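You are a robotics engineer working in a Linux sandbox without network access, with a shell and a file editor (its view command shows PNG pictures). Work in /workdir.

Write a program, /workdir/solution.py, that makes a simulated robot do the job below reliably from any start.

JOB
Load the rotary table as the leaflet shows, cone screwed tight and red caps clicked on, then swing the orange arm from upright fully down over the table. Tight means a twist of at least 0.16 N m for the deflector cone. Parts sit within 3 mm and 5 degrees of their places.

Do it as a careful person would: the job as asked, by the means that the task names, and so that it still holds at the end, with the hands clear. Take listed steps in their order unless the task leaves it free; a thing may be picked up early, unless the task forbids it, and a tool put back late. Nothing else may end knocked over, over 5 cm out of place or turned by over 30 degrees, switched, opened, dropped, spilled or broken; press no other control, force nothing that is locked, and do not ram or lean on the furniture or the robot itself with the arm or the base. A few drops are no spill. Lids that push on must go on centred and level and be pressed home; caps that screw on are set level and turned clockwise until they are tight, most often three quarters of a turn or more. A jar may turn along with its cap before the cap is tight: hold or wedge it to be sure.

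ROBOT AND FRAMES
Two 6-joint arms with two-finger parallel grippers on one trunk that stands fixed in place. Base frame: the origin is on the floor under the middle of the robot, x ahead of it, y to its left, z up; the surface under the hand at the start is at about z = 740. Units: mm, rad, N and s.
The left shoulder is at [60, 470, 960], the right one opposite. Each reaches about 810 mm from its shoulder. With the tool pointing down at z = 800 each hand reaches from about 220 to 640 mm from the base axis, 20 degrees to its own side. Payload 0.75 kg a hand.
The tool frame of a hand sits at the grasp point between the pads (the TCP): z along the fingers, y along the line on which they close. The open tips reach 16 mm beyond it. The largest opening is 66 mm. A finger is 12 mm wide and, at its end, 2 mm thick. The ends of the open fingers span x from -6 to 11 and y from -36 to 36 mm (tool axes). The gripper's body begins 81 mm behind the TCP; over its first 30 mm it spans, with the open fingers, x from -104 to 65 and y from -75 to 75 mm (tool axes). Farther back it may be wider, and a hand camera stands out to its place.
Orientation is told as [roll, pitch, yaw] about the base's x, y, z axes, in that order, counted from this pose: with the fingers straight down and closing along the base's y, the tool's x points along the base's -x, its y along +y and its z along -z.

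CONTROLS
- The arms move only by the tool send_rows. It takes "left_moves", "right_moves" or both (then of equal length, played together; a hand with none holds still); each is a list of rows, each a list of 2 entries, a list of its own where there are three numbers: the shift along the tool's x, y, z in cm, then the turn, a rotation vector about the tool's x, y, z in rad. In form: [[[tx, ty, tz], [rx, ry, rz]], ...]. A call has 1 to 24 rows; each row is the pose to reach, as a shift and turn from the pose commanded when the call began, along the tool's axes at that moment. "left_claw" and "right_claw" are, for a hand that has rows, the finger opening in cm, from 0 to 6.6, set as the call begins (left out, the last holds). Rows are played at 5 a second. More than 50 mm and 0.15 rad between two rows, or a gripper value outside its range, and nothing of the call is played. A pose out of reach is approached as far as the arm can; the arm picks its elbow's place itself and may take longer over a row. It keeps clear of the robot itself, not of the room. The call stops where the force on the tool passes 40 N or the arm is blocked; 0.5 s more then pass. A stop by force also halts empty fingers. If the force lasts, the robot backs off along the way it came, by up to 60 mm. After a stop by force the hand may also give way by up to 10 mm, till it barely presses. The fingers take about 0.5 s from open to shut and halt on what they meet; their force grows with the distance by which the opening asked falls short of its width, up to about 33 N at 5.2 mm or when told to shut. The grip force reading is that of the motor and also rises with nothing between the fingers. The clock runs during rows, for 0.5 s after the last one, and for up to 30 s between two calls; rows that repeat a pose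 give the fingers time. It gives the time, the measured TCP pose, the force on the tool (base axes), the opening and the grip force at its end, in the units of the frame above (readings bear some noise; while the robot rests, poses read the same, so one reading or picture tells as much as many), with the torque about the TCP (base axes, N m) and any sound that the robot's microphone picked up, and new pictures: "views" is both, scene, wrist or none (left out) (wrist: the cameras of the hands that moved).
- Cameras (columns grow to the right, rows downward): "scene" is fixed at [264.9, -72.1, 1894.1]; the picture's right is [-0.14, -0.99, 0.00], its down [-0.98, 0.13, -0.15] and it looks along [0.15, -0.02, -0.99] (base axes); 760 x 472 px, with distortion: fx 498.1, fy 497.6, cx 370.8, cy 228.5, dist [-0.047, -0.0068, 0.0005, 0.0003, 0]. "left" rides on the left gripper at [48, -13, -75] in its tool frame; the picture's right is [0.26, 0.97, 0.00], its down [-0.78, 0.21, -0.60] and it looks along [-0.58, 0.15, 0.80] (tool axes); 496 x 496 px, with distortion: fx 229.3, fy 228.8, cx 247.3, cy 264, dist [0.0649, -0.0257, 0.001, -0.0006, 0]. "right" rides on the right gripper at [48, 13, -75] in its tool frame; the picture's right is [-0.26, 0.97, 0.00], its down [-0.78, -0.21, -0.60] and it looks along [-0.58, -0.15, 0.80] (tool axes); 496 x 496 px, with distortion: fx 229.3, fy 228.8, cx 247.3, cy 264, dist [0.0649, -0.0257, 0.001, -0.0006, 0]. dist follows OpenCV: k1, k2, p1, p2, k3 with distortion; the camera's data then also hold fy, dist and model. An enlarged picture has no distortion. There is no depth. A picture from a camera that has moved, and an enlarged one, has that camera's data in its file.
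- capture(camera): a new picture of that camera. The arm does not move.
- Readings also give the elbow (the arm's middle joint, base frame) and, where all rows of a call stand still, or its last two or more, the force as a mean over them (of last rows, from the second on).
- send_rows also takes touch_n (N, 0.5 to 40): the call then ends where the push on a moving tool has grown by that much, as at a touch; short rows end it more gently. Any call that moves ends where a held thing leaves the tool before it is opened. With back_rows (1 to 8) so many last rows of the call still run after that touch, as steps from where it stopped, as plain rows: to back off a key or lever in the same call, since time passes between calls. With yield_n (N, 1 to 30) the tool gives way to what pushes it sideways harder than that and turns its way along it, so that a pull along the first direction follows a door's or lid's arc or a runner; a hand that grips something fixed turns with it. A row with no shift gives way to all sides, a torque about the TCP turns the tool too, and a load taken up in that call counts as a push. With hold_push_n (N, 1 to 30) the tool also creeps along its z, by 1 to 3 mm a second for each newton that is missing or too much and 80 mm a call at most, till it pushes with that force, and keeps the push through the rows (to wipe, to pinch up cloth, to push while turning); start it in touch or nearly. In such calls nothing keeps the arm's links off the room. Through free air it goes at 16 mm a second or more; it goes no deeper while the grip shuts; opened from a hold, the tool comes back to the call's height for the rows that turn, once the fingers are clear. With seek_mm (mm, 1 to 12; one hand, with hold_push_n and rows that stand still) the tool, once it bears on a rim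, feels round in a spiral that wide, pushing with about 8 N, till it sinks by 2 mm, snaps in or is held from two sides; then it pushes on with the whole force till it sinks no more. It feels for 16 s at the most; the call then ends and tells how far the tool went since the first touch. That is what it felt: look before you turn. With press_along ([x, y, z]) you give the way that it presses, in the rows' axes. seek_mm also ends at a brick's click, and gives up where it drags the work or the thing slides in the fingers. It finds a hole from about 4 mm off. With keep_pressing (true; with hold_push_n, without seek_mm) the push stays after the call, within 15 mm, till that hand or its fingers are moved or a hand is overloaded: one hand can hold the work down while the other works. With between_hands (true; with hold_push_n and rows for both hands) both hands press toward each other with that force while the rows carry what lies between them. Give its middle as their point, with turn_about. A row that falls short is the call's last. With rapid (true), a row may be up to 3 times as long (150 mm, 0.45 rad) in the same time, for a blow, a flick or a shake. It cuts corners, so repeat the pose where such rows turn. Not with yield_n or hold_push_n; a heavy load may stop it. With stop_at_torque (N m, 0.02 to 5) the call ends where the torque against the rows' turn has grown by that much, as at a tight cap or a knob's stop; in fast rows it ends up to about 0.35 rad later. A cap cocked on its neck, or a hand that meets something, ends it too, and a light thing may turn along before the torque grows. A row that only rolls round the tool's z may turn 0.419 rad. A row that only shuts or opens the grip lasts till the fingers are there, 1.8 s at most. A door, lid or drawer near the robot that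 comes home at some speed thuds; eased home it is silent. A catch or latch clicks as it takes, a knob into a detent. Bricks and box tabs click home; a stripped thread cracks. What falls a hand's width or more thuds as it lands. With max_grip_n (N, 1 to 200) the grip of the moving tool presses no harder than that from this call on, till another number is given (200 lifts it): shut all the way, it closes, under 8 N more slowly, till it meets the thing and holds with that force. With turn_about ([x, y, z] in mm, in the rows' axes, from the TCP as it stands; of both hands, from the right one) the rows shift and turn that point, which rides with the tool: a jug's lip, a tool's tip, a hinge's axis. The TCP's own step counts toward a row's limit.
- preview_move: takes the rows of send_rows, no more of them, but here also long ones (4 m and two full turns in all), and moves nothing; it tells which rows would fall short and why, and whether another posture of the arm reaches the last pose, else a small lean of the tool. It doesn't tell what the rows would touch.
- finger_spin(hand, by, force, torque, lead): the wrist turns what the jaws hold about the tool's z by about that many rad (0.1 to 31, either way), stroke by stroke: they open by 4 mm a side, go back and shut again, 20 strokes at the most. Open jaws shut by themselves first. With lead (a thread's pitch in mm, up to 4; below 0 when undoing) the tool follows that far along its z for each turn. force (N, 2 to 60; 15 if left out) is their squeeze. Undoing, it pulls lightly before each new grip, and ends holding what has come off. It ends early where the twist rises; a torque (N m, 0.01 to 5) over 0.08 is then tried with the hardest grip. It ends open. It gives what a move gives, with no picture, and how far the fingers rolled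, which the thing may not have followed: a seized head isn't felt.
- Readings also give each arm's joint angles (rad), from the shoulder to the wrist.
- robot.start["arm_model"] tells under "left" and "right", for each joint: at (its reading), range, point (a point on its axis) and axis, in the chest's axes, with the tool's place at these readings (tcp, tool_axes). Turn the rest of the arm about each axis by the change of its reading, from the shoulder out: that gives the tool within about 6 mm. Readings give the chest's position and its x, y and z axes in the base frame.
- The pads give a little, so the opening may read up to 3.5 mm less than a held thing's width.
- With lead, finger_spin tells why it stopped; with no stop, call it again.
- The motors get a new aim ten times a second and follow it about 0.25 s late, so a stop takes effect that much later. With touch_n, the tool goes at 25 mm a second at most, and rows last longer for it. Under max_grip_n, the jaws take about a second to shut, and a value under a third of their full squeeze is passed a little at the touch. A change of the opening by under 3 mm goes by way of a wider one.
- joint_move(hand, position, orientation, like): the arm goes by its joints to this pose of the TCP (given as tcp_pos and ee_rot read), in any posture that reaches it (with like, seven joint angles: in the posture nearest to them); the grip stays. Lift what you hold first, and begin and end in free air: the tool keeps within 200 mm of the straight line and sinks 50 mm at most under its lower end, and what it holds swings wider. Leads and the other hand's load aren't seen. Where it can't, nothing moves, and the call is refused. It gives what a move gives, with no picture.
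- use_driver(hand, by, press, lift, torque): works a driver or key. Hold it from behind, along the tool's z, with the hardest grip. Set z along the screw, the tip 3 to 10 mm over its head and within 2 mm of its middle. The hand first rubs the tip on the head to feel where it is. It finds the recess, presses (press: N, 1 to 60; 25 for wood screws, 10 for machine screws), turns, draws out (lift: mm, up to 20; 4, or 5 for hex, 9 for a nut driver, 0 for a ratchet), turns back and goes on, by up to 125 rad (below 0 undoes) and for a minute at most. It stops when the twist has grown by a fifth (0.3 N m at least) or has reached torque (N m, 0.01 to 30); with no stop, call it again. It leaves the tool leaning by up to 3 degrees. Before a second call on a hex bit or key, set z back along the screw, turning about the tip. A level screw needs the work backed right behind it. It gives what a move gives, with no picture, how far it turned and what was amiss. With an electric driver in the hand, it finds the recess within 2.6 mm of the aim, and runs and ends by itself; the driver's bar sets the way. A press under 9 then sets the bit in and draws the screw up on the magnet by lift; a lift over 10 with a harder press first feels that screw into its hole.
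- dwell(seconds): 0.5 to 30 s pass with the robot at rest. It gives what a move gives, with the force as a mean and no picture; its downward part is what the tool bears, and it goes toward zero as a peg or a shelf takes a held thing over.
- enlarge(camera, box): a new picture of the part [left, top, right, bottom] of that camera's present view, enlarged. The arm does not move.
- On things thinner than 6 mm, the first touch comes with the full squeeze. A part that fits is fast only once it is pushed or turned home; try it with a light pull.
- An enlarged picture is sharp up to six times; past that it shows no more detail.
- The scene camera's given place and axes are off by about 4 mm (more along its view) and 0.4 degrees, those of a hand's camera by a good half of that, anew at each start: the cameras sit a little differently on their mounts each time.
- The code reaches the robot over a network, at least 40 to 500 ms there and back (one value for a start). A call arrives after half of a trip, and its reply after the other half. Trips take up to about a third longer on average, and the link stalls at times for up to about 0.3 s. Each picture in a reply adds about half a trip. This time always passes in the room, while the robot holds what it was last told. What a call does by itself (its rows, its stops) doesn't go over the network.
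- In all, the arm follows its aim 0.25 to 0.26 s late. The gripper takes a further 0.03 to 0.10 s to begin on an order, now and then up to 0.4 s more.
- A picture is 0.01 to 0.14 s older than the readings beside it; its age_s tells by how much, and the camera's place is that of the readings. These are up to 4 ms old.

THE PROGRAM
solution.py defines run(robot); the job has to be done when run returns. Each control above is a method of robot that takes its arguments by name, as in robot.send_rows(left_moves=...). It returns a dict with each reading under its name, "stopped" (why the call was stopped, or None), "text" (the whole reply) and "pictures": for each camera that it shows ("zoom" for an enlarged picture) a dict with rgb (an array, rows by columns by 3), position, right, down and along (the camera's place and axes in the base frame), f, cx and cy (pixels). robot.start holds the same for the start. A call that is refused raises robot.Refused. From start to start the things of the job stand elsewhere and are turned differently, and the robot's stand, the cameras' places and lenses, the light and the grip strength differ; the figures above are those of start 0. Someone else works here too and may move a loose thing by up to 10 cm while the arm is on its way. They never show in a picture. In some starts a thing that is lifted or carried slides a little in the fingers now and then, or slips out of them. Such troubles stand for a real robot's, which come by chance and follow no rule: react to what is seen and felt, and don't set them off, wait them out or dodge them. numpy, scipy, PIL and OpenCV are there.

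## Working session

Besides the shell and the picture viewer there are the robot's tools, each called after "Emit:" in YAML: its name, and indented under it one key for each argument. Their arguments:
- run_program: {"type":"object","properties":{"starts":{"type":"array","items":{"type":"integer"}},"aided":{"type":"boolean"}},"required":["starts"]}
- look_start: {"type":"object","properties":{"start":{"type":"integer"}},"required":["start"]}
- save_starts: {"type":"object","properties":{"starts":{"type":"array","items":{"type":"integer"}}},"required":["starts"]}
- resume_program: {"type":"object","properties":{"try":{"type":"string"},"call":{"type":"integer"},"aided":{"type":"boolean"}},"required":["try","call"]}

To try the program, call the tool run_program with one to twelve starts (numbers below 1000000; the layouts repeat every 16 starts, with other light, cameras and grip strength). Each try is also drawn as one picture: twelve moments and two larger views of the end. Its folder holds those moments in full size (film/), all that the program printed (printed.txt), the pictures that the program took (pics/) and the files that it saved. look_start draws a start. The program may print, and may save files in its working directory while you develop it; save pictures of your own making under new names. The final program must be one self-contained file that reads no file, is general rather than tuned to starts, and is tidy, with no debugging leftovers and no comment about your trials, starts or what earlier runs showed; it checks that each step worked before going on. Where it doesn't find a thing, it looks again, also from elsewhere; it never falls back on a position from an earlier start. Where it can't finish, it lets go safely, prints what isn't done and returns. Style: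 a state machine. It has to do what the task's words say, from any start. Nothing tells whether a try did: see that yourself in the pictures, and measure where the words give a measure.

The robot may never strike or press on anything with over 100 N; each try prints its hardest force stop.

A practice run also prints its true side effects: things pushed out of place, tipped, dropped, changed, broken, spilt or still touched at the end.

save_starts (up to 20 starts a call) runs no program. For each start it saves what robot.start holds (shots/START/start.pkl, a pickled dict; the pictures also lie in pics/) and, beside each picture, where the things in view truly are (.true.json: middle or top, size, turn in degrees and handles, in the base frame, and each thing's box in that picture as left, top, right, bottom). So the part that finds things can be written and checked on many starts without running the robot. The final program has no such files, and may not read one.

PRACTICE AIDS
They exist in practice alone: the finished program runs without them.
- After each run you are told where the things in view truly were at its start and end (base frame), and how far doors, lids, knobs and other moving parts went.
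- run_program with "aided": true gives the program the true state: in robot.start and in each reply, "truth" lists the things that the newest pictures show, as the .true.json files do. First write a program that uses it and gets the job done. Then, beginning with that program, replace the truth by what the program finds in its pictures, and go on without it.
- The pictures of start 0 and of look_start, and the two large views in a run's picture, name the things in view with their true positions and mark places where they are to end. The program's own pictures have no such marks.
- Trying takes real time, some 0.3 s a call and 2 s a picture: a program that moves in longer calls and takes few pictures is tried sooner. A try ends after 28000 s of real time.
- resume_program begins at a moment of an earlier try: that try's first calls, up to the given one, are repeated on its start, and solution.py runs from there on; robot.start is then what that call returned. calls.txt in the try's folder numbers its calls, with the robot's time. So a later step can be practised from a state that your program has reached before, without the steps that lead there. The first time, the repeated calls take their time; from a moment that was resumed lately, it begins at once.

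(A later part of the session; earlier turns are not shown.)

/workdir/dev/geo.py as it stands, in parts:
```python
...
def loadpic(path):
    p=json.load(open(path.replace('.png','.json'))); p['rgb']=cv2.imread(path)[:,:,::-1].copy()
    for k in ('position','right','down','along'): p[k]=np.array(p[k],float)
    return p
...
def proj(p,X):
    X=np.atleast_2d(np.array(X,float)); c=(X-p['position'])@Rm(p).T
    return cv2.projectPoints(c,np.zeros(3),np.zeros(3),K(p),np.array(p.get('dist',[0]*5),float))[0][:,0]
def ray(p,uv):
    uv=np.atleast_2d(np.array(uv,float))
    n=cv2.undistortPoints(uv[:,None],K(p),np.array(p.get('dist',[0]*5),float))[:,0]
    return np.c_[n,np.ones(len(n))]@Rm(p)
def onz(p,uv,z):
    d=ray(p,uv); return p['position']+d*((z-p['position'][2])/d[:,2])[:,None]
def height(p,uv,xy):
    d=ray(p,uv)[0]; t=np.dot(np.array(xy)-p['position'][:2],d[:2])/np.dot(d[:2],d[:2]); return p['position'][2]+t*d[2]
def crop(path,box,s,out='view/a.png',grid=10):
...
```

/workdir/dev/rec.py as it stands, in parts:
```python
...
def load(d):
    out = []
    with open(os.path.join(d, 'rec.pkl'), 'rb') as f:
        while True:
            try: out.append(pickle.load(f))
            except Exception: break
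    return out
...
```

View /workdir/view/a.png

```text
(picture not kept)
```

```bash
cd /workdir; mkdir -p src
cat > src/10_kinematics.py <<'EOF'
# ---------------------------------------------------------------- poses

DOWN = np.diag([-1.0, 1.0, -1.0])  # tool axes with the fingers straight down
UP = np.array([0.0, 0.0, 1.0])


def rot(vector):
    return Rotation.from_rotvec(np.asarray(vector, float)).as_matrix()


def rotvec(matrix):
    return Rotation.from_matrix(matrix).as_rotvec()


def pose(matrix=None, position=(0, 0, 0)):
    out = np.eye(4)
    if matrix is not None:
        out[:3, :3] = matrix
    out[:3, 3] = position
    return out


def inverse(t):
    return pose(t[:3, :3].T, -t[:3, :3].T @ t[:3, 3])


def apply(t, points):
    return np.asarray(points, float) @ t[:3, :3].T + t[:3, 3]


def shifted(t, shift):
    return pose(t[:3, :3], t[:3, 3] + shift)


def unit(v):
    v = np.asarray(v, float)
    return v / np.maximum(np.linalg.norm(v, axis=-1, keepdims=True), 1e-12)


def turn_between(a, b):
    """The shortest turn that takes direction a to direction b."""
    a, b = unit(a), unit(b)
    axis = np.cross(a, b)
    if np.linalg.norm(axis) < 1e-9:
        return np.eye(3) if a @ b > 0 else rot(np.pi * unit(np.cross(a, [0.6, 0.7, 0.3])))
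    return rot(unit(axis) * np.arctan2(np.linalg.norm(axis), a @ b))


def blend(a, b, share):
    turn = rot(share * rotvec(b[:3, :3] @ a[:3, :3].T))
    return pose(turn @ a[:3, :3], a[:3, 3] + share * (b[:3, 3] - a[:3, 3]))


def gap(a, b):
    """Distance and angle between two poses."""
    cosine = (np.trace(a[:3, :3].T @ b[:3, :3]) - 1) / 2
    return np.linalg.norm(a[:3, 3] - b[:3, 3]), np.arccos(np.clip(cosine, -1, 1))


def wrap(angle):
    return (angle + np.pi) % (2 * np.pi) - np.pi


def about_z(a):
    c, s = np.cos(a), np.sin(a)
    return np.array([[c, -s, 0], [s, c, 0], [0, 0, 1.0]])


def about_y(a):
    c, s = np.cos(a), np.sin(a)
    return np.array([[c, 0, s], [0, 1.0, 0], [-s, 0, c]])


def hand_axes(yaw, lean=0.0):
    """Tool axes for a heading; with lean > 0 the fingers point forward along it."""
    return about_z(yaw) @ about_y(-lean) @ DOWN


# ---------------------------------------------------------------- kinematics

UPPER_ARM = np.array([59.55, 0.0, 300.0])
FOREARM = 300.0
WRIST_TO_TCP = 199.7
JOINT_LOW = np.array([-3.054, -1.815, 0.035, -3.054, -1.833, -3.054])
JOINT_HIGH = np.array([3.054, 1.222, 3.107, 3.054, 2.199, 3.054])
SHOULDER = {"left": np.array([60.0, 470.0, 960.0]), "right": np.array([60.0, -470.0, 960.0])}
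JOINT_SIGN = {"left": np.array([-1, 1, 1, -1, 1, -1.0]), "right": np.ones(6)}


def chain(side, q):
    """Tool pose, and a point on and the direction of each joint's axis."""
    r1 = about_z(q[0])
    r2 = r1 @ about_y(q[1])
    r3 = r2 @ about_y(q[2])
    r4 = r3 @ about_z(q[3])
    r5 = r4 @ about_y(q[4])
    shoulder = SHOULDER[side]
    elbow = shoulder + r2 @ UPPER_ARM
    wrist = elbow + r3[:, 2] * FOREARM
    tool = pose(r5 @ about_z(q[5]), wrist + r5[:, 2] * WRIST_TO_TCP)
    points = np.array([shoulder, shoulder, elbow, wrist, wrist, wrist])
    axes = np.array([UP, r1[:, 1], r1[:, 1], r3[:, 2], r4[:, 1], r5[:, 2]])
    return tool, points, axes


def forward(side, q):
    return chain(side, q)[0]


def jacobian(side, q, point=None):
    tool, points, axes = chain(side, q)
    point = tool[:3, 3] if point is None else point
    return np.vstack([np.cross(axes, point - points).T, axes.T])


def solve_joints(side, tool, near=None):
    """Elbow-up joint angles for a tool pose, or None where it is out of reach."""
    wrist = tool[:3, 3] - tool[:3, 2] * WRIST_TO_TCP - SHOULDER[side]
    upper, span = np.linalg.norm(UPPER_ARM), np.linalg.norm(wrist)
    cosine = (span ** 2 - upper ** 2 - FOREARM ** 2) / (2 * upper * FOREARM)
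    if abs(cosine) >= 1:
        return None
    bend, crank = np.arccos(cosine), np.arctan2(UPPER_ARM[0], UPPER_ARM[2])
    q1 = np.arctan2(wrist[1], wrist[0])
    q2 = (np.arctan2(np.hypot(wrist[0], wrist[1]), wrist[2]) - crank
          - np.arctan2(FOREARM * np.sin(bend), upper + FOREARM * np.cos(bend)))
    q3 = bend + crank
    m = (about_z(q1) @ about_y(q2 + q3)).T @ tool[:3, :3]
    q = np.array([q1, q2, q3, np.arctan2(m[1, 2], m[0, 2]), np.arccos(np.clip(m[2, 2], -1, 1)),
                  np.arctan2(m[2, 1], -m[2, 0])])
    if abs(q[3] - (0.0 if near is None else near[3])) > np.pi / 2:
        q[3:] = wrap(q[3] + np.pi), -q[4], wrap(q[5] + np.pi)
    return q


def joint_room(q):
    """How far the nearest joint is from the end of its range."""
    return min((q - JOINT_LOW).min(), (JOINT_HIGH - q).min())
EOF
cat > src/00_head.py <<'EOF'
import cv2
import numpy as np
from scipy.ndimage import maximum_filter
from scipy.optimize import least_squares
from scipy.spatial.transform import Rotation
EOF
cat > dev/lib.py <<'EOF'
"""Dev: loads all source parts into one namespace."""
import glob, sys
sys.path.insert(0,'/workdir/dev')
for _f in sorted(glob.glob('/workdir/src/*.py')):
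    exec(compile(open(_f).read(), _f, 'exec'))
import rec
np.set_printoptions(precision=2,suppress=True,linewidth=170)
def rpose(r,side): return pose(Rotation.from_euler('xyz',r[side+'_ee_rot']).as_matrix()@DOWN, r[side+'_tcp_pos'])
def rq(r,side): return np.delete(r[side+'_joint angles'],2)*JOINT_SIGN[side]
EOF
cat > /tmp/k.py <<'EOF'
import sys,glob; sys.path.insert(0,'/workdir/dev')
from lib import *
d='runs/006_start0'; L=rec.load(d)
i0=[i for i,e in enumerate(L) if e[1]=='joint_move'][-1]
T=pose(Rotation.from_euler('xyz',L[i0][2]['orientation']).as_matrix()@DOWN,L[i0][2]['position']); q0=solve_joints('right',T); print(q0)
np.set_printoptions(precision=1)
for e in L[i0:]:
    if e[1]=='send_rows': T=T@pose(None,np.array(e[2]['right_moves'][-1][0])*10)
    r=e[3]; qc=solve_joints('right',T); qm=solve_joints('right',rpose(r,'right')); qr=rq(r,'right')
    if e[0]%2 or e[0]>62: print(e[1][:2],(qc-q0)*1000,(qr-q0)*1000,(qr-qc)*1000,(qm-qr)*1000)
EOF
python3 /tmp/k.py
```

```text
[ 0.59  0.47  1.61 -0.02  0.87  0.1 ]
dw [0. 0. 0. 0. 0. 0.] [-1.6  3.9 14.   0.3  5.6 -4.9] [-1.6  3.9 14.   0.3  5.6 -4.9] [ 0.4 -0.3  0.4  0.4 -1.5  1.5]
se [ 0.2 -2.5  5.1 -0.1 -2.6  0.3] [-1.6  3.9 12.   0.3  5.6 -4.9] [-1.8  6.4  6.9  0.4  8.1 -5.2] [ 0.4  1.  -0.2  0.4 -0.2  1.6]
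se [ 0.6 -7.5 15.2 -0.3 -7.6  0.9] [-1.6  5.9 12.   0.3 -0.4 -4.9] [-2.2 13.4 -3.2  0.6  7.2 -5.8] [ 0.3 -1.4  1.1  1.4 -0.2 -0.1]
se [  1.  -12.5  25.2  -0.5 -12.7   1.5] [-1.6  5.9 26.   0.3 -5.4 -4.9] [-2.6 18.4  0.8  0.8  7.3 -6.4] [-0.3 -1.1  1.   0.8 -2.4 -0.1]
se [  1.4 -17.4  35.2  -0.7 -17.7   2.1] [ -1.6   5.9  36.    0.3 -12.4  -3.9] [-3.  23.3  0.8  1.   5.3 -6. ] [ 1.  -1.7  1.3 -2.1 -1.9  3.3]
se [  1.4 -17.4  35.2  -0.7 -17.7   2.1] [ -1.6   3.9  42.    0.3 -14.4  -3.9] [-3.  21.3  6.8  1.   3.3 -6. ] [ 0.6 -0.5  0.6 -0.9 -3.5  3.1]
se [  1.  -12.5  25.2  -0.5 -12.7   1.5] [ -1.6   3.9  40.    0.3 -14.4  -3.9] [-2.6 16.4 14.8  0.8 -1.7 -5.4] [ 0.9 -0.8  0.4 -0.9 -0.9  3.4]
se [ 0.6 -7.5 15.2 -0.3 -7.6  0.9] [-1.6  3.9 29.   0.3 -8.4 -3.9] [-2.2 11.4 13.8  0.6 -0.8 -4.8] [ 0.6  0.2 -0.7  0.1  0.1  2.1]
se [ 0.2 -2.5  5.1 -0.1 -2.6  0.3] [-1.6  3.9 17.   0.3 -1.4 -3.9] [-1.8  6.4 11.9  0.4  1.1 -4.2] [ 0.5 -0.1  1.  -0.2 -0.4  2.1]
se [ 2.2  0.3 -0.5 -0.6  0.2  2.5] [ 0.4  6.9  8.   0.3  3.6 -1.9] [-1.8  6.7  8.4  0.9  3.4 -4.4] [-0.6  0.3  1.7 -0.5 -2.5  1.2]
se [ 6.6  0.8 -1.4 -1.7  0.7  7.6] [ 5.4  6.9  8.  -0.7  3.6  3.1] [-1.2  6.1  9.4  1.   2.9 -4.5] [-0.4  0.4  0.  -0.7 -0.8  2. ]
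se [11.   1.4 -2.4 -2.8  1.2 12.6] [ 9.4  8.9  7.  -0.7  3.6  9.1] [-1.6  7.6  9.3  2.1  2.4 -3.5] [-0.8 -0.9  0.4 -1.7 -1.7  0.2]
se [15.4  2.  -3.4 -4.   1.8 17.6] [14.4  8.9  7.  -2.7  3.6 16.1] [-1.   7.  10.4  1.3  1.8 -1.5] [ 1.  -0.4  0.3 -1.4 -1.9  1. ]
se [15.4  2.  -3.4 -4.   1.8 17.6] [16.4  8.9  7.  -4.7  3.6 17.1] [ 1.   7.  10.4 -0.7  1.8 -0.5] [ 0.2  0.1 -0.2  0.4 -1.9  1.3]
se [11.   1.4 -2.4 -2.8  1.2 12.6] [14.4  8.9  5.  -4.7  3.6 14.1] [ 3.4  7.6  7.3 -1.9  2.4  1.5] [-0.2  0.7  1.1 -1.2 -1.8  1. ]
se [ 6.6  0.8 -1.4 -1.7  0.7  7.6] [10.4  8.9  5.  -4.7  3.6 10.1] [ 3.8  8.1  6.4 -3.   2.9  2.5] [ 0.3  0.7  1.1 -0.4 -1.8  1. ]
se [ 2.2  0.3 -0.5 -0.6  0.2  2.5] [ 3.4 10.9  5.  -4.7  3.6  2.1] [ 1.2 10.7  5.4 -4.1  3.4 -0.4] [ 1.4 -1.2  0.9  0.2 -1.8  0.8]
se [-0.   2.1  0.  -0.  -2.2  0. ] [ 2.4 10.9  5.  -2.7  3.6  0.1] [ 2.5  8.8  4.9 -2.7  5.8  0.1] [-0.8 -0.8  0.  -0.8  0.6 -1. ]
se [-0.1  6.5  0.1 -0.1 -6.6  0.1] [ 2.4 10.9  5.  -2.7 -1.4  0.1] [ 2.5  4.5  4.9 -2.6  5.1  0.1] [-1.5 -0.5  1.9  0.9 -2.7 -1.7]
se [ -0.2  10.8   0.1  -0.2 -10.9   0.1] [ 2.4 15.9  5.  -2.7 -7.4  0.1] [ 2.6  5.1  4.9 -2.5  3.5  0. ] [-1.6  0.9  0.1  0.9  0.7 -0.7]
se [ -0.3  15.1   0.1  -0.2 -15.2   0.2] [ 0.4 19.9  5.  -2.7 -8.4  0.1] [ 0.7  4.8  4.9 -2.5  6.8 -0. ] [ 0.  -1.3  1.9  0.9 -2.  -1. ]
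se [ -0.3  15.1   0.1  -0.2 -15.2   0.2] [  0.4  24.9   5.   -2.7 -12.4  -1.9] [ 0.7  9.8  4.9 -2.5  2.8 -2. ] [-0.2 -0.7  1.1  0.  -0.7  0.4]
se [ -0.2  10.8   0.1  -0.2 -10.9   0.1] [  0.4  24.9   5.   -2.7 -12.4  -1.9] [ 0.6 14.1  4.9 -2.5 -1.5 -2. ] [-0.  -0.7  1.6 -0.3 -1.1  1.8]
se [-0.1  6.5  0.1 -0.1 -6.6  0.1] [ 0.4 24.9  5.  -2.7 -5.4 -1.9] [ 0.5 18.5  4.9 -2.6  1.1 -1.9] [-0.1 -0.9  1.3 -1.1 -2.5  3.2]
se [-0.   2.1  0.  -0.  -2.2  0. ] [ 0.4 22.9  5.  -2.7 -1.4 -1.9] [ 0.5 20.8  4.9 -2.7  0.8 -1.9] [-0.4  0.6  1.4 -0.4 -3.1  1.4]
se [  1.2 -61.7  -6.5   0.9  68.2  -0.6] [  0.4 -33.1   5.   -2.7  64.6  -1.9] [-0.8 28.6 11.4 -3.6 -3.6 -1.3] [ 0.7  1.2 -1.4 -0.5  0.2  1.4]
dw [  1.2 -61.7  -6.5   0.9  68.2  -0.6] [  0.4 -34.1   5.   -2.7  66.6  -1.9] [-0.8 27.6 11.4 -3.6 -1.6 -1.3] [ 0.7  0.3 -0.2 -0.5 -1.1  1.4]
dw [  1.2 -61.7  -6.5   0.9  68.2  -0.6] [  0.4 -34.1   5.   -2.7  66.6  -1.9] [-0.8 27.6 11.4 -3.6 -1.6 -1.3] [ 0.7 -0.1 -0.6 -0.5 -0.3  1.3]
dw [  1.2 -61.7  -6.5   0.9  68.2  -0.6] [  0.4 -36.1   5.   -2.7  67.6  -1.9] [-0.8 25.6 11.4 -3.6 -0.6 -1.3] [-0.8  0.1  0.3  2.2 -1.6 -1.8]
se [0. 0. 0. 0. 0. 0.] [ 0.4 -0.1  7.  -2.7  5.6 -1.9] [ 0.4 -0.1  7.  -2.7  5.6 -1.9] [ 0.5 -0.4  0.  -0.8 -1.8  2.2]
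dw [0. 0. 0. 0. 0. 0.] [ 0.4  1.9  7.  -2.7  3.6 -1.9] [ 0.4  1.9  7.  -2.7  3.6 -1.9] [ 0.2  0.8 -1.7 -0.5  0.6  1.7]
dw [0. 0. 0. 0. 0. 0.] [ 0.4  1.9  7.  -2.7  3.6 -1.9] [ 0.4  1.9  7.  -2.7  3.6 -1.9] [ 0.2  0.7 -0.3 -0.5 -0.6  1.8]
dw [0. 0. 0. 0. 0. 0.] [ 0.4  1.9  8.  -2.7  3.6 -1.9] [ 0.4  1.9  8.  -2.7  3.6 -1.9] [-0.1  1.3 -0.6  0.7 -1.   1.7]
se [  0.4 -21.1  -1.    0.3  22.2  -0.2] [ 0.4  1.9  8.  -2.7 19.6 -1.9] [ 0.  23.1  9.  -3.  -2.6 -1.7] [-0.2  1.2 -0.3  0.5 -1.1  0.6]
dw [  0.4 -21.1  -1.    0.3  22.2  -0.2] [ 0.4  1.9  8.  -0.7 19.6 -1.9] [ 0.  23.1  9.  -1.  -2.6 -1.7] [-0.1  0.8  0.  -1.5 -1.   0.8]
dw [  0.4 -21.1  -1.    0.3  22.2  -0.2] [ 0.4  1.9  8.  -0.7 19.6 -1.9] [ 0.  23.1  9.  -1.  -2.6 -1.7] [-0.2  0.3  0.6 -1.5 -1.   0.7]
dw [  0.4 -21.1  -1.    0.3  22.2  -0.2] [ 0.4 -0.1  8.  -0.7 19.6 -1.9] [ 0.  21.1  9.  -1.  -2.6 -1.7] [-0.   1.5  0.7 -1.5 -0.4  0.8]
se [0. 0. 0. 0. 0. 0.] [ 0.4  3.9  8.  -0.7  5.6 -1.9] [ 0.4  3.9  8.  -0.7  5.6 -1.9] [ 0.5 -0.3  0.8 -2.2 -0.7  2.9]
dw [0. 0. 0. 0. 0. 0.] [ 0.4  3.9  8.  -0.7  5.6 -1.9] [ 0.4  3.9  8.  -0.7  5.6 -1.9] [ 0.4  0.1  0.5 -2.2 -0.8  2.8]
dw [0. 0. 0. 0. 0. 0.] [ 0.4  3.9  8.  -0.7  5.6 -1.9] [ 0.4  3.9  8.  -0.7  5.6 -1.9] [ 0.6  0.6  0.4 -2.2 -1.2  3. ]
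dw [0. 0. 0. 0. 0. 0.] [ 0.4  5.9  8.  -0.7  3.6 -1.9] [ 0.4  5.9  8.  -0.7  3.6 -1.9] [ 0.5 -0.8  0.2 -2.2  0.4  2.9]
```

```bash
cd /workdir
cat > /tmp/k.py <<'EOF'
import sys,glob; sys.path.insert(0,'/workdir/dev')
from lib import *
import geo
d='runs/005_start4'; L=rec.load(d)
ims=[]
for n,box in ((22,(0,190,250,496)),(22,(280,190,496,496)),(51,(0,190,250,496)),(51,(250,190,496,496))):
    e=L[n]; print(n,L[n-1][3]['right_gripper_width'] if n==22 else e[3]['right_gripper_width'])
    im=cv2.imread(d+'/pics/'+e[3]['pictures']['right']['file']); im=(255*(im/255.)**.5).astype(np.uint8); cv2.imwrite('/tmp/g.png',im)
    ims.append(geo.crop('/tmp/g.png',box,2,None,20))
cv2.imwrite('view/a.png',np.hstack(ims))
EOF
python3 /tmp/k.py
```

```text
22 65.8
22 65.8
51 30.0
51 30.0
```

View /workdir/view/a.png

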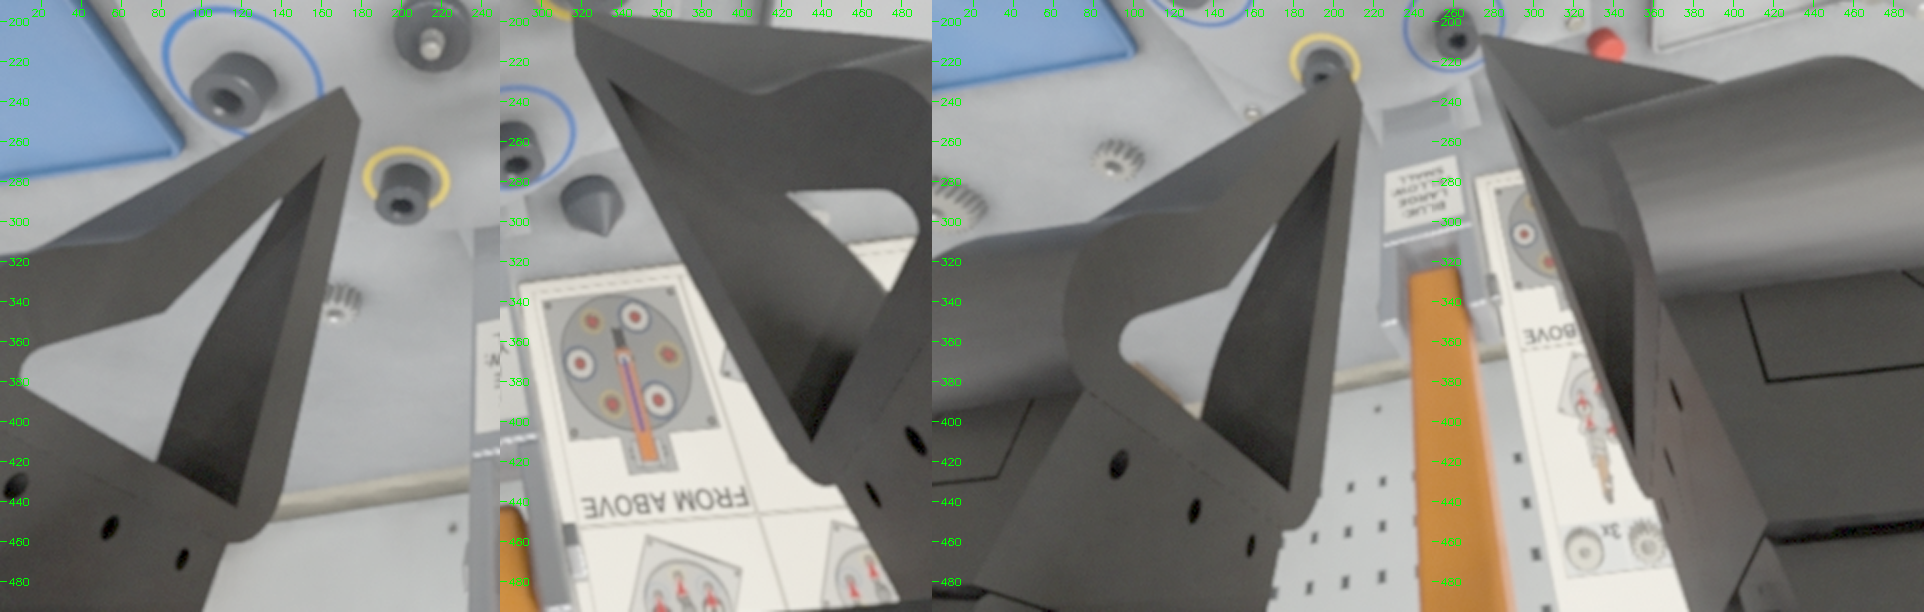

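```bash
cd /workdir; cat > /tmp/k.py <<'EOF'
import sys,glob; sys.path.insert(0,'/workdir/dev')
from lib import *
import geo
p=dict(position=np.array([47.8,12.6,-74.7]),right=np.array([-.256,.9667,0]),down=np.array([-.7755,-.2053,-.597]),along=np.array([-.577,-.1528,.8022]),f=229.3,fy=228.8,cx=247.3,cy=264,dist=[0.0649,-0.0257,0.001,-0.0006,0])
F={'tip+':[(-1,65.8,170.5,233.5),(1,65.8,316.5,198),(-1,30,207,224),(1,30,274,208)],
'tip-':[(-1,65.8,179.5,250),(1,65.8,317.5,217),(-1,30,214,240)],
'apex':[(-1,65.8,161.5,267),(1,65.8,334,229),(-1,30,202,259)],
'base-':[(-1,65.8,117.5,442.5),(1,65.8,435.5,410),(-1,30,178,434)],
'outer-':[(-1,65.8,138,440),(1,65.8,424,416),(-1,30,194,432)],
'knee':[(-1,65.8,81,345),(1,65.8,423,286),(-1,30,147,333)],
'kneeo':[(-1,65.8,68,308),(1,65.8,408,237),(-1,30,140,292),(1,30,322,253)],
'hole':[(-1,65.8,54,453),(1,65.8,487,409),(-1,30,131,444),(1,30,371,386)],
'hole2':[(-1,65.8,90,469),(1,65.8,465.5,436),(-1,30,158,462),(1,30,368,420)],
'bulge':[(1,65.8,456,224),(-1,30,65,345),(1,30,350,310)],
'sq':[(1,30,417,379),(-1,30,32,428)],'sq2':[(1,30,405,337),(-1,30,51,388)],
}
for k,o in F.items():
    f=least_squares(lambda x:np.concatenate([geo.proj(p,[x[0],s*(w/2+x[1]),x[2]])[0]-[u,v] for s,w,u,v in o]),[0,0,-10.])
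    print(k,f.x,f.fun)
# rig geometry from start 4 zooms
P=[geo.loadpic(f'runs/003_start4/pics/00{i}_zoom.png') for i in (1,2,3,4,5)]
C=np.array([473,-293,765.])
def onplane(p,uv,ax,val):
    d=geo.ray(p,uv); return p['position']+d*((val-p['position'][ax])/d[:,ax])[:,None]
print('centre',geo.onz(P[0],[[348,236]],765))
print('socket top',geo.height(P[0],[428.5,286],geo.onz(P[0],[[428,313]],765)[0,:2])-765, 'hub',geo.height(P[0],[348,217.5],C[:2])-765,'thread',geo.height(P[0],[348,211.5],C[:2])-765,'stud',geo.height(P[0],[348,202],C[:2])-765)
s=np.linalg.norm(C-P[0]['position'])/P[0]['f']; print('scale',s,'hub d',53*s,'stud',12.5*s,15*s,'socket',47.3*s*.95,25*s*.95,20*s*.95,'disc',(555-140)*s)
for z in (740,745): print('plate',z,geo.onz(P[0],[[52,237],[659,347]],z)-C)
print('post foot',geo.onz(P[2],[[425,388],[345,422]],745)-C)
print('post near face',onplane(P[2],[[342,159],[412,135],[322,399],[392,374],[386,96],[421,45],[340,68]],1,C[1]-17)-C)
print('post front',onplane(P[2],[[281,110],[342,159]],0,C[0]+135)-C)
print('arm mid',onplane(P[1],[[382,35],[378,110],[297,158],[330,152],[425,128],[428,190],[397,300]],1,C[1])-C)
print('arm side',onplane(P[1],[[368,130],[407,120],[346,425],[383,420]],1,C[1]-11)-C)
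EOF
python3 /tmp/k.py
```

```text
tip+ [ 9.92 -1.9  11.07] [-0.3  -0.    3.24 -1.33  3.44 -0.17 -0.84  0.39]
tip- [ 3.14 -3.01  8.47] [-1.29 -0.63  2.17 -0.63  3.86  0.25]
apex [ 5.87 -1.33 -7.34] [-1.25  0.74  2.61 -0.51  4.34 -1.43]
base- [-10.77   2.98 -54.22] [-2.09 -0.34  3.21 -0.96  6.48 -0.28]
outer- [-19.81   3.68 -51.46] [-1.11  1.29  1.81 -3.71  4.31  1.91]
knee [ 11.78   3.72 -42.45] [-1.37  1.02  2.19 -1.36  4.88 -0.66]
kneeo [ 18.81   4.48 -36.41] [ 3.81 -1.57  8.34 -2.28  2.52 -0.45 -4.78  2.14]
hole [  2.27   5.96 -58.04] [  1.26  -8.17   8.18 -11.25   5.89  -9.09  -2.04  23.66]
hole2 [ -8.58   5.62 -58.38] [ 0.59 -6.11  7.84 -7.83  6.3  -6.91 -2.13 16.81]
bulge [ 24.53   3.91 -50.68] [ 32.27  29.85  28.31 -17.13 -14.81 -28.45]
sq [ 20.98   7.95 -62.64] [ 0.04  0.41 -0.07 -0.54]
sq2 [ 20.49   9.56 -57.5 ] [-0.15 -1.19  0.24  1.5 ]
centre [[ 472.58 -294.04  765.  ]]
socket top 17.677406770097264 hub 11.59024652755204 thread 15.58475198571864 stud 21.883929690664672
scale 0.5451472582479749 hub d 28.89280468714267 stud 6.814340728099687 8.177208873719625 socket 24.496192049372752 12.947247383389405 10.357797906711523 disc 226.2361121729096
plate 740 [[-125.87  110.72  -25.  ]
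 [ 107.96 -140.01  -25.  ]]
plate 745 [[-128.71  104.42  -20.  ]
 [ 103.79 -144.88  -20.  ]]
post foot [[158.63 -56.77 -20.  ]
 [111.78 -59.7  -20.  ]]
post near face [[132.03 -17.    90.17]
 [170.35 -17.    90.83]
 [130.8  -17.   -41.08]
 [171.04 -17.   -41.27]
 [153.79 -17.   116.1 ]
 [170.93 -17.   137.05]
 [127.24 -17.   138.2 ]]
post front [[135.    34.57  87.77]
 [135.   -13.16  87.17]]
arm mid [[146.54   0.   323.51]
 [147.54   0.   284.42]
 [100.67  -0.   270.09]
 [120.21   0.   268.6 ]
 [177.55  -0.   267.9 ]
 [182.88  -0.   232.8 ]
 [168.98   0.   174.11]]
arm side [[133.86 -11.   281.45]
 [157.15 -11.   281.29]
 [133.68 -11.   115.93]
 [157.55 -11.   111.76]]
```

```bash
cd /workdir; cat > src/20_edges.py <<'EOF'
# ---------------------------------------------------------------- pictures and edge fitting


class View:
    """A picture with its lens; eye is the camera's pose as the robot reports it."""

    def __init__(self, picture):
        self.rgb = np.asarray(picture["rgb"]).astype(np.float32)
        self.size = np.array(self.rgb.shape[1::-1])
        self.focal = np.array([picture["f"], picture.get("fy", picture["f"])], float)
        self.centre = np.array([picture["cx"], picture["cy"]], float)
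        self.dist = np.array(picture.get("dist", np.zeros(5)), float)
        axes = np.array([picture["right"], picture["down"], picture["along"]], float).T
        self.eye = pose(rot(rotvec(axes)), picture["position"])
        self.layers = {}

    def pixels(self, points):
        """Pixels of points given in the camera's axes."""
        xy = points[..., :2] / np.maximum(points[..., 2:], 1.0)
        if self.dist.any():
            k1, k2, p1, p2, k3 = self.dist
            x, y = xy[..., 0], xy[..., 1]
            r2 = np.minimum(x * x + y * y, 2.8)
            gain = 1 + r2 * (k1 + r2 * (k2 + r2 * k3))
            xy = np.stack([x * gain + 2 * p1 * x * y + p2 * (r2 + 2 * x * x),
                           y * gain + p1 * (r2 + 2 * y * y) + 2 * p2 * x * y], -1)
        return xy * self.focal + self.centre

    def rays(self, pixels):
        """Directions, in the camera's axes, of the given pixels."""
        pixels = np.atleast_2d(np.asarray(pixels, float))
        rays = np.c_[(pixels - self.centre) / self.focal, np.ones(len(pixels))]
        for _ in range(8 if self.dist.any() else 0):
            rays[:, :2] += (pixels - self.pixels(rays)) / self.focal
        return rays

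    def inside(self, pixels, margin=0):
        return ((pixels >= margin) & (pixels <= self.size - 1 - margin)).all(-1)

    def layer(self, name):
        """The picture as one of the quantities in which edges are sought."""
        if name not in self.layers:
            if name == "tone":
                image = 40 * np.log(self.rgb + 25)
            else:
                red, green, blue = np.moveaxis(self.rgb, 2, 0)
                image = {"blue": blue - red, "yellow": (red + green) / 2 - blue,
                         "red": red - (green + blue) / 2}[name]
                image = 60 * image / (self.rgb.max(2) + 25)
            self.layers[name] = cv2.GaussianBlur(image, (0, 0), 0.6)
        return self.layers[name]


def sample(image, pixels):
    pixels = pixels.astype(np.float32)
    return cv2.remap(image, pixels[..., 0], pixels[..., 1], cv2.INTER_LINEAR,
                     borderMode=cv2.BORDER_REPLICATE)


class Hull:
    """A convex body, kept as its corners and its faces' planes."""

    def __init__(self, corners, planes=None):
        self.corners = np.asarray(corners, float)
        if planes is None:
            planes = np.unique(ConvexHull(self.corners).equations.round(5), axis=0)
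        self.planes = planes

    def moved(self, t):
        return Hull(apply(t, self.corners), self.planes @ inverse(t))

    def distance(self, points):
        return (points @ self.planes[:, :3].T + self.planes[:, 3]).max(-1)

    def hides(self, eye, points, margin=0.0):
        """Which of the points lie behind or in the body, seen from the eye."""
        start = self.planes[:, :3] @ eye + self.planes[:, 3] - margin
        slope = (points - eye) @ self.planes[:, :3].T
        cut = -start / np.where(np.abs(slope) < 1e-9, 1e-9, slope)
        enter = np.where(slope < 0, cut, 0).max(1)
        return enter < np.where(slope < 0, 1, cut).min(1, initial=1)


def box(x, y, z):
    return Hull([(a, b, c) for a in x for b in y for c in z])


def circle(radius, z=0.0, count=12, phase=0.0):
    angle = phase + np.arange(count) * 2 * np.pi / count
    return np.c_[radius * np.cos(angle), radius * np.sin(angle), np.full(count, z)]


def drum(radius, low, high):
    return Hull(np.vstack([circle(radius * 1.02, low), circle(radius * 1.02, high)]))


class Edges:
    """Points on a thing's edges, each with a tangent, a layer to look in and a sense.

    Sense 1 says that the layer rises towards the side given by `across`; 0 leaves it open.
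    """

    def __init__(self, points, tangents, across=None, sense=0, layer="tone", weight=1.0):
        count = len(points)
        self.points, self.tangents = np.asarray(points, float), np.asarray(tangents, float)
        self.across = np.zeros((count, 3)) if across is None else np.asarray(across, float)
        self.sense = np.broadcast_to(sense, count)
        self.layer = np.broadcast_to(layer, count)
        self.weight = np.broadcast_to(weight, count)

    def fields(self):
        return self.points, self.tangents, self.across, self.sense, self.layer, self.weight

    def only(self, keep):
        return Edges(*(field[keep] for field in self.fields()))

    def moved(self, t):
        turn = t[:3, :3].T
        return Edges(apply(t, self.points), self.tangents @ turn, self.across @ turn,
                     self.sense, self.layer, self.weight)

    @staticmethod
    def join(items):
        return Edges(*(np.concatenate(f) for f in zip(*(item.fields() for item in items))))


def rim(radius, z, step, **look):
    points = circle(radius, z, max(12, int(2 * np.pi * radius / step)))
    outward = unit(points * [1, 1, 0])
    return Edges(points, np.cross(UP, outward), outward, **look)


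def line(a, b, step, across=(0, 0, 0), **look):
    a, b = np.asarray(a, float), np.asarray(b, float)
    count = max(1, int(round(np.linalg.norm(b - a) / step)))
    points = a + (np.arange(count)[:, None] + 0.5) / count * (b - a)
    return Edges(points, np.tile(unit(b - a), (count, 1)), np.tile(across, (count, 1)), **look)


def in_picture(view, edges, placed, hulls=(), margin=3):
    """The edges that the camera sees, in its axes, with their pixels and normals."""
    edges = edges.moved(placed)
    pixels = view.pixels(edges.points)
    keep = view.inside(pixels, margin) & (edges.points[:, 2] > 10)
    for hull in hulls:
        keep &= ~hull.hides(np.zeros(3), edges.points, 0.8)
    edges, pixels = edges.only(keep), pixels[keep]
    normals = unit(view.pixels(edges.points + 0.1 * edges.tangents) - pixels)[:, ::-1] * [1, -1]
    side = ((view.pixels(edges.points + 0.1 * edges.across) - pixels) * normals).sum(1)
    return edges, pixels, normals * np.where(side < 0, -1, 1)[:, None]


def find_edges(view, edges, pixels, normals, reach):
    """For each edge point, the offset along its normal to the picture's edge, and its contrast."""
    steps = np.arange(-reach - 1.5, reach + 1.6, 0.5)
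    spots = pixels[:, None] + steps[None, :, None] * normals[:, None]
    along = (normals[:, ::-1] * [1, -1])[:, None]
    slope = np.zeros((len(pixels), len(steps) - 4))
    for name in set(edges.layer):
        rows = edges.layer == name
        profile = sum(sample(view.layer(name), spots[rows] + k * along[rows]) for k in (-1, 0, 1)) / 3
        change = (profile[:, 4:] - profile[:, :-4]) / 2
        sense = edges.sense[rows, None]
        if change.ndim == 3:
            signed = change.mean(2) * sense
            change = np.where(signed >= 0, np.sqrt((change ** 2).mean(2)), signed)
        else:
            change = np.where(sense == 0, np.abs(change), change * sense)
        slope[rows] = change
    before, here, after = slope[:, :-2], slope[:, 1:-1], slope[:, 2:]
    where = steps[3:-3]
    peaks = np.where((here >= before) & (here > after), np.maximum(here, 0), 0)
    best = (np.sqrt(peaks) * np.exp(-0.5 * (where / (0.8 * reach)) ** 2)).argmax(1)
    pick = np.arange(len(best)), best
    bend = np.minimum(before[pick] - 2 * here[pick] + after[pick], -1e-6)
    return where[best] + np.clip(0.25 * (before[pick] - after[pick]) / bend, -0.3, 0.3), peaks[pick]


class Fit:
    """A thing's pose in the camera's axes, and how well the picture bears it out."""

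    def __init__(self, placed, share=0.0, count=0, spread=None):
        self.placed, self.share, self.count = placed, share, count
        self.spread = np.eye(6) * 1e6 if spread is None else spread


def fit_edges(view, outline, placed, sigma, reaches, hulls=(), prior=None):
    """Moves a pose until the edges outline(eye) lie on those of the picture.

    sigma tells how far the pose may be from the prior: three shifts and three turns, in its axes.
    """
    prior = placed if prior is None else prior
    stiffness = np.diag(1 / np.asarray(sigma, float) ** 2)
    for reach in reaches:
        edges, pixels, normals = in_picture(view, outline(inverse(placed)[:3, 3]), placed, hulls)
        if len(pixels) < 12:
            return Fit(placed)
        offset, contrast = find_edges(view, edges, pixels, normals, reach)
        trust = edges.weight * contrast ** 2 / (contrast ** 2 + 1.0)
        axes, arms = prior[:3, :3].T, edges.points - placed[:3, 3]
        motions = [np.broadcast_to(a, arms.shape) for a in axes] + [np.cross(a, arms) for a in axes]
        slopes = np.stack([((view.pixels(edges.points + 1e-3 * m) - pixels) * normals).sum(1)
                           for m in motions], 1) * 1e3
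        away = np.r_[axes @ (placed[:3, 3] - prior[:3, 3]), axes @ rotvec(placed[:3, :3] @ axes)]
        step, noise = np.zeros(6), max(0.5, 0.25 * reach)
        for scale in (2.5, 1.5, 1.0, 1.0):
            weight = trust / (1 + ((offset - slopes @ step) / (scale * noise)) ** 2) ** 2 / noise ** 2
            weight = weight * min(0.5, 60 / len(weight))
            normal = slopes.T @ (slopes * weight[:, None]) + stiffness
            step = np.linalg.solve(normal, slopes.T @ (weight * offset) - stiffness @ away)
        placed = pose(rot(step[3:] @ axes) @ placed[:3, :3], placed[:3, 3] + step[:3] @ axes)
    agree = trust * np.exp(-0.5 * ((offset - slopes @ step) / 0.7) ** 2)
    return Fit(placed, agree.sum() / edges.weight.sum(), agree.sum(), np.linalg.inv(normal))
EOF
cat > src/00_head.py <<'EOF'
import cv2
import numpy as np
from scipy.optimize import least_squares
from scipy.spatial import ConvexHull
from scipy.spatial.transform import Rotation
EOF
cat > /tmp/r.py <<'EOF'
import sys,glob; sys.path.insert(0,'/workdir/dev')
from lib import *
def ring_edges(rb=(27,30),ry=(17,20),step=3):
    out=[]
    for k in range(6):
        c=pose(None,circle(80,0,6,np.pi/6)[k]); lay='blue' if k%2==0 else 'yellow'; r=rb if k%2==0 else ry
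        out+=[rim(r[0],0,step,sense=1,layer=lay).moved(c),rim(r[1],0,step,sense=-1,layer=lay).moved(c)]
    return Edges.join(out)
def find_rig_coarse(v,eye,centre,span,yaws=(0,),scales=(1,)):
    best=(-1,)
    g=np.arange(-span-116,span+116.1,2.0); X,Y=np.meshgrid(g,g)
    for s in scales:
        z=eye[2,3]+(centre[2]-eye[2,3])*s
        P=apply(inverse(eye),np.stack([X+centre[0],Y+centre[1],0*X+z],-1)); px=v.pixels(P); ok=v.inside(px)&(P[...,2]>10)
        ims=[np.clip(sample(v.layer(n),px)-8,0,12)*ok for n in ('blue','yellow')]
        ims=[(cv2.GaussianBlur(i,(0,0),1)-cv2.GaussianBlur(i,(0,0),4)).astype(np.float32) for i in ims]
        for yaw in yaws:
            sc=0
            for j in (0,1):
                t=np.zeros((117,117),np.float32)
                for c in circle(80,0,6,np.pi/6+yaw)[j::2]: cv2.circle(t,np.round((c[:2]/2+58)*16).astype(int),int((28.5,18.5)[j]*8),1,2,shift=4)
                sc=sc+cv2.matchTemplate(ims[j],t,cv2.TM_CCORR)
            _,m,_,loc=cv2.minMaxLoc(sc)
            if m>best[0]: best=(m,pose(about_z(yaw),[centre[0]-span+2*loc[0],centre[1]-span+2*loc[1],z]))
    return best[1]
if __name__=='__main__':
  RE=ring_edges()
  for d in sorted(glob.glob('runs/004*')):
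    L=rec.load(d); v=View(rec.pic(d,L[3]))
    T=find_rig_coarse(v,v.eye,[470,-220,765],200,np.radians([-10,-5,0,5,10]))
    f=fit_edges(v,lambda e:RE,inverse(v.eye)@T,[20,20,.1,.001,.001,.2],(4,3,2,2)); T=v.eye@f.placed
    print(d,T[:3,3],np.degrees(rotvec(T[:3,:3])),f.share)
    for e in L[4:]:
        v=View(rec.pic(d,e)); f=fit_edges(v,lambda e:RE,inverse(v.eye)@T,[20,20,20,.01,.01,.2],(4,3,2,2)); T2=v.eye@f.placed
        if f.count>100: print('   ',T2[:3,3],np.degrees(rotvec(T2[:3,:3])),f.share,f.count)
  d='runs/005_start4'; L=rec.load(d)
  for e in L[1:50]:
    if 'right_tcp_pos' in e[3]: last=e[3]
    if 'right' not in e[3]['pictures']: continue
    v=View(rec.pic(d,e)); T0=pose(None,[473,-293,765.])
    T=find_rig_coarse(v,v.eye,T0[:3,3],60,np.radians([-3,0,3]),(.8,.86,.93,1,1.07,1.14,1.2))
    f=fit_edges(v,lambda e:RE,inverse(v.eye)@T,[20,20,20,.1,.1,.1],(14,10,7,5,3,2,2))
    E=T0@inverse(f.placed)@inverse(v.eye); tcp=np.array(last['right_tcp_pos'])
    print(e[0],np.degrees(rotvec(E[:3,:3])),apply(E,tcp)-tcp,'%.2f %d'%(f.share,f.count),np.sqrt(np.diag(f.spread))*[1,1,1,57,57,57])
EOF
cp /tmp/r.py dev/rigfit.py; time python3 dev/rigfit.py
```

```text
runs/004_start0 [ 513.96 -170.06  765.  ] [ 0.    0.   -0.26] 0.44350086803959743
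    [ 513.98 -170.52  752.53] [-0.03  0.19  0.06] 0.8839039931040423 213.0208623380742
    [ 514.13 -170.72  751.29] [ 0.16 -0.16  0.27] 0.8896949762364219 201.96075960566776
    [ 513.52 -170.62  754.65] [0.22 0.39 0.17] 0.9021922379454845 326.5935901362654
    [ 513.56 -170.55  754.93] [-0.01 -0.07  0.26] 0.8863273809716624 317.30520238785516
runs/004_start1 [ 465.47 -335.75  765.  ] [-0.   -0.    1.73] 0.35101897444108326
    [ 468.71 -344.79  756.24] [0.08 0.24 0.04] 0.6880144892338745 266.9496218227433
    [ 468.78 -345.03  756.17] [ 0.   -0.01  0.07] 0.7080924901209824 412.10982925041174
runs/004_start4 [ 470.11 -295.56  765.  ] [-0.    0.   -0.19] 0.378460674187846
    [ 471.8  -294.78  766.19] [ 0.12  0.16 -0.16] 0.6501556524682527 321.8270479717851
    [ 472.   -294.4   766.19] [ 0.09  0.17 -0.13] 0.6696572528647171 389.74052116726534
4 [ 1.7  -1.03 -0.77] [ 14.02  32.67 -13.53] 0.60 346 [0.14 0.17 0.46 0.35 0.41 0.1 ]
7 [ 1.96 -0.81 -0.88] [ 14.71  31.81 -13.89] 0.60 337 [0.11 0.13 0.3  0.24 0.29 0.08]
10 [ 1.64 -0.96 -0.82] [ 13.24  29.63 -14.25] 0.67 365 [0.1  0.13 0.18 0.18 0.21 0.06]
13 [ 2.71 -0.76 -0.63] [ 15.85  25.09 -14.  ] 0.62 295 [0.13 0.09 0.24 0.31 0.23 0.06]
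16 [ 1.8  -0.25 -0.84] [ 18.35  33.88 -14.1 ] 0.60 347 [0.12 0.12 0.28 0.27 0.32 0.09]
19 [ 1.66 -1.13 -0.71] [ 19.25  32.99 -13.79] 0.63 366 [0.13 0.1  0.23 0.27 0.21 0.08]
22 [ 2.   -0.76 -0.88] [ 14.68  31.62 -13.73] 0.59 331 [0.11 0.13 0.29 0.23 0.28 0.07]
25 [ 1.89 -0.99 -0.98] [ 12.82  28.81 -13.56] 0.62 303 [0.11 0.11 0.22 0.18 0.22 0.07]
28 [ 1.74 -1.04 -0.97] [ 12.34  27.23 -14.27] 0.61 235 [0.15 0.11 0.23 0.23 0.19 0.11]
31 [ 1.12 -1.07 -1.51] [ 11.67  24.29 -14.35] 0.58 183 [0.24 0.24 0.27 0.27 0.19 0.23]
34 [ 1.87 -0.8  -0.72] [ 14.74  31.62 -14.57] 0.60 347 [0.12 0.16 0.23 0.21 0.26 0.08]
37 [ 2.22 -0.32 -0.66] [ 13.4   31.79 -12.79] 0.51 298 [0.19 0.16 0.37 0.32 0.29 0.13]
40 [ 2.41  0.02 -0.78] [ 13.61  32.83 -12.21] 0.57 252 [0.14 0.16 0.28 0.28 0.21 0.09]
43 [ 1.61 -1.38 -0.84] [ 15.46  30.45 -14.59] 0.57 268 [0.12 0.12 0.27 0.22 0.28 0.07]
46 [ 1.31 -1.69 -0.5 ] [ 11.93  34.66 -14.37] 0.52 303 [0.2  0.22 0.7  0.54 0.6  0.14]
49 [ 1.35 -1.48 -0.62] [ 12.86  33.52 -13.46] 0.62 337 [0.13 0.18 0.49 0.41 0.45 0.1 ]
real	0m4.548s
user	0m4.306s
sys	0m0.187s
```

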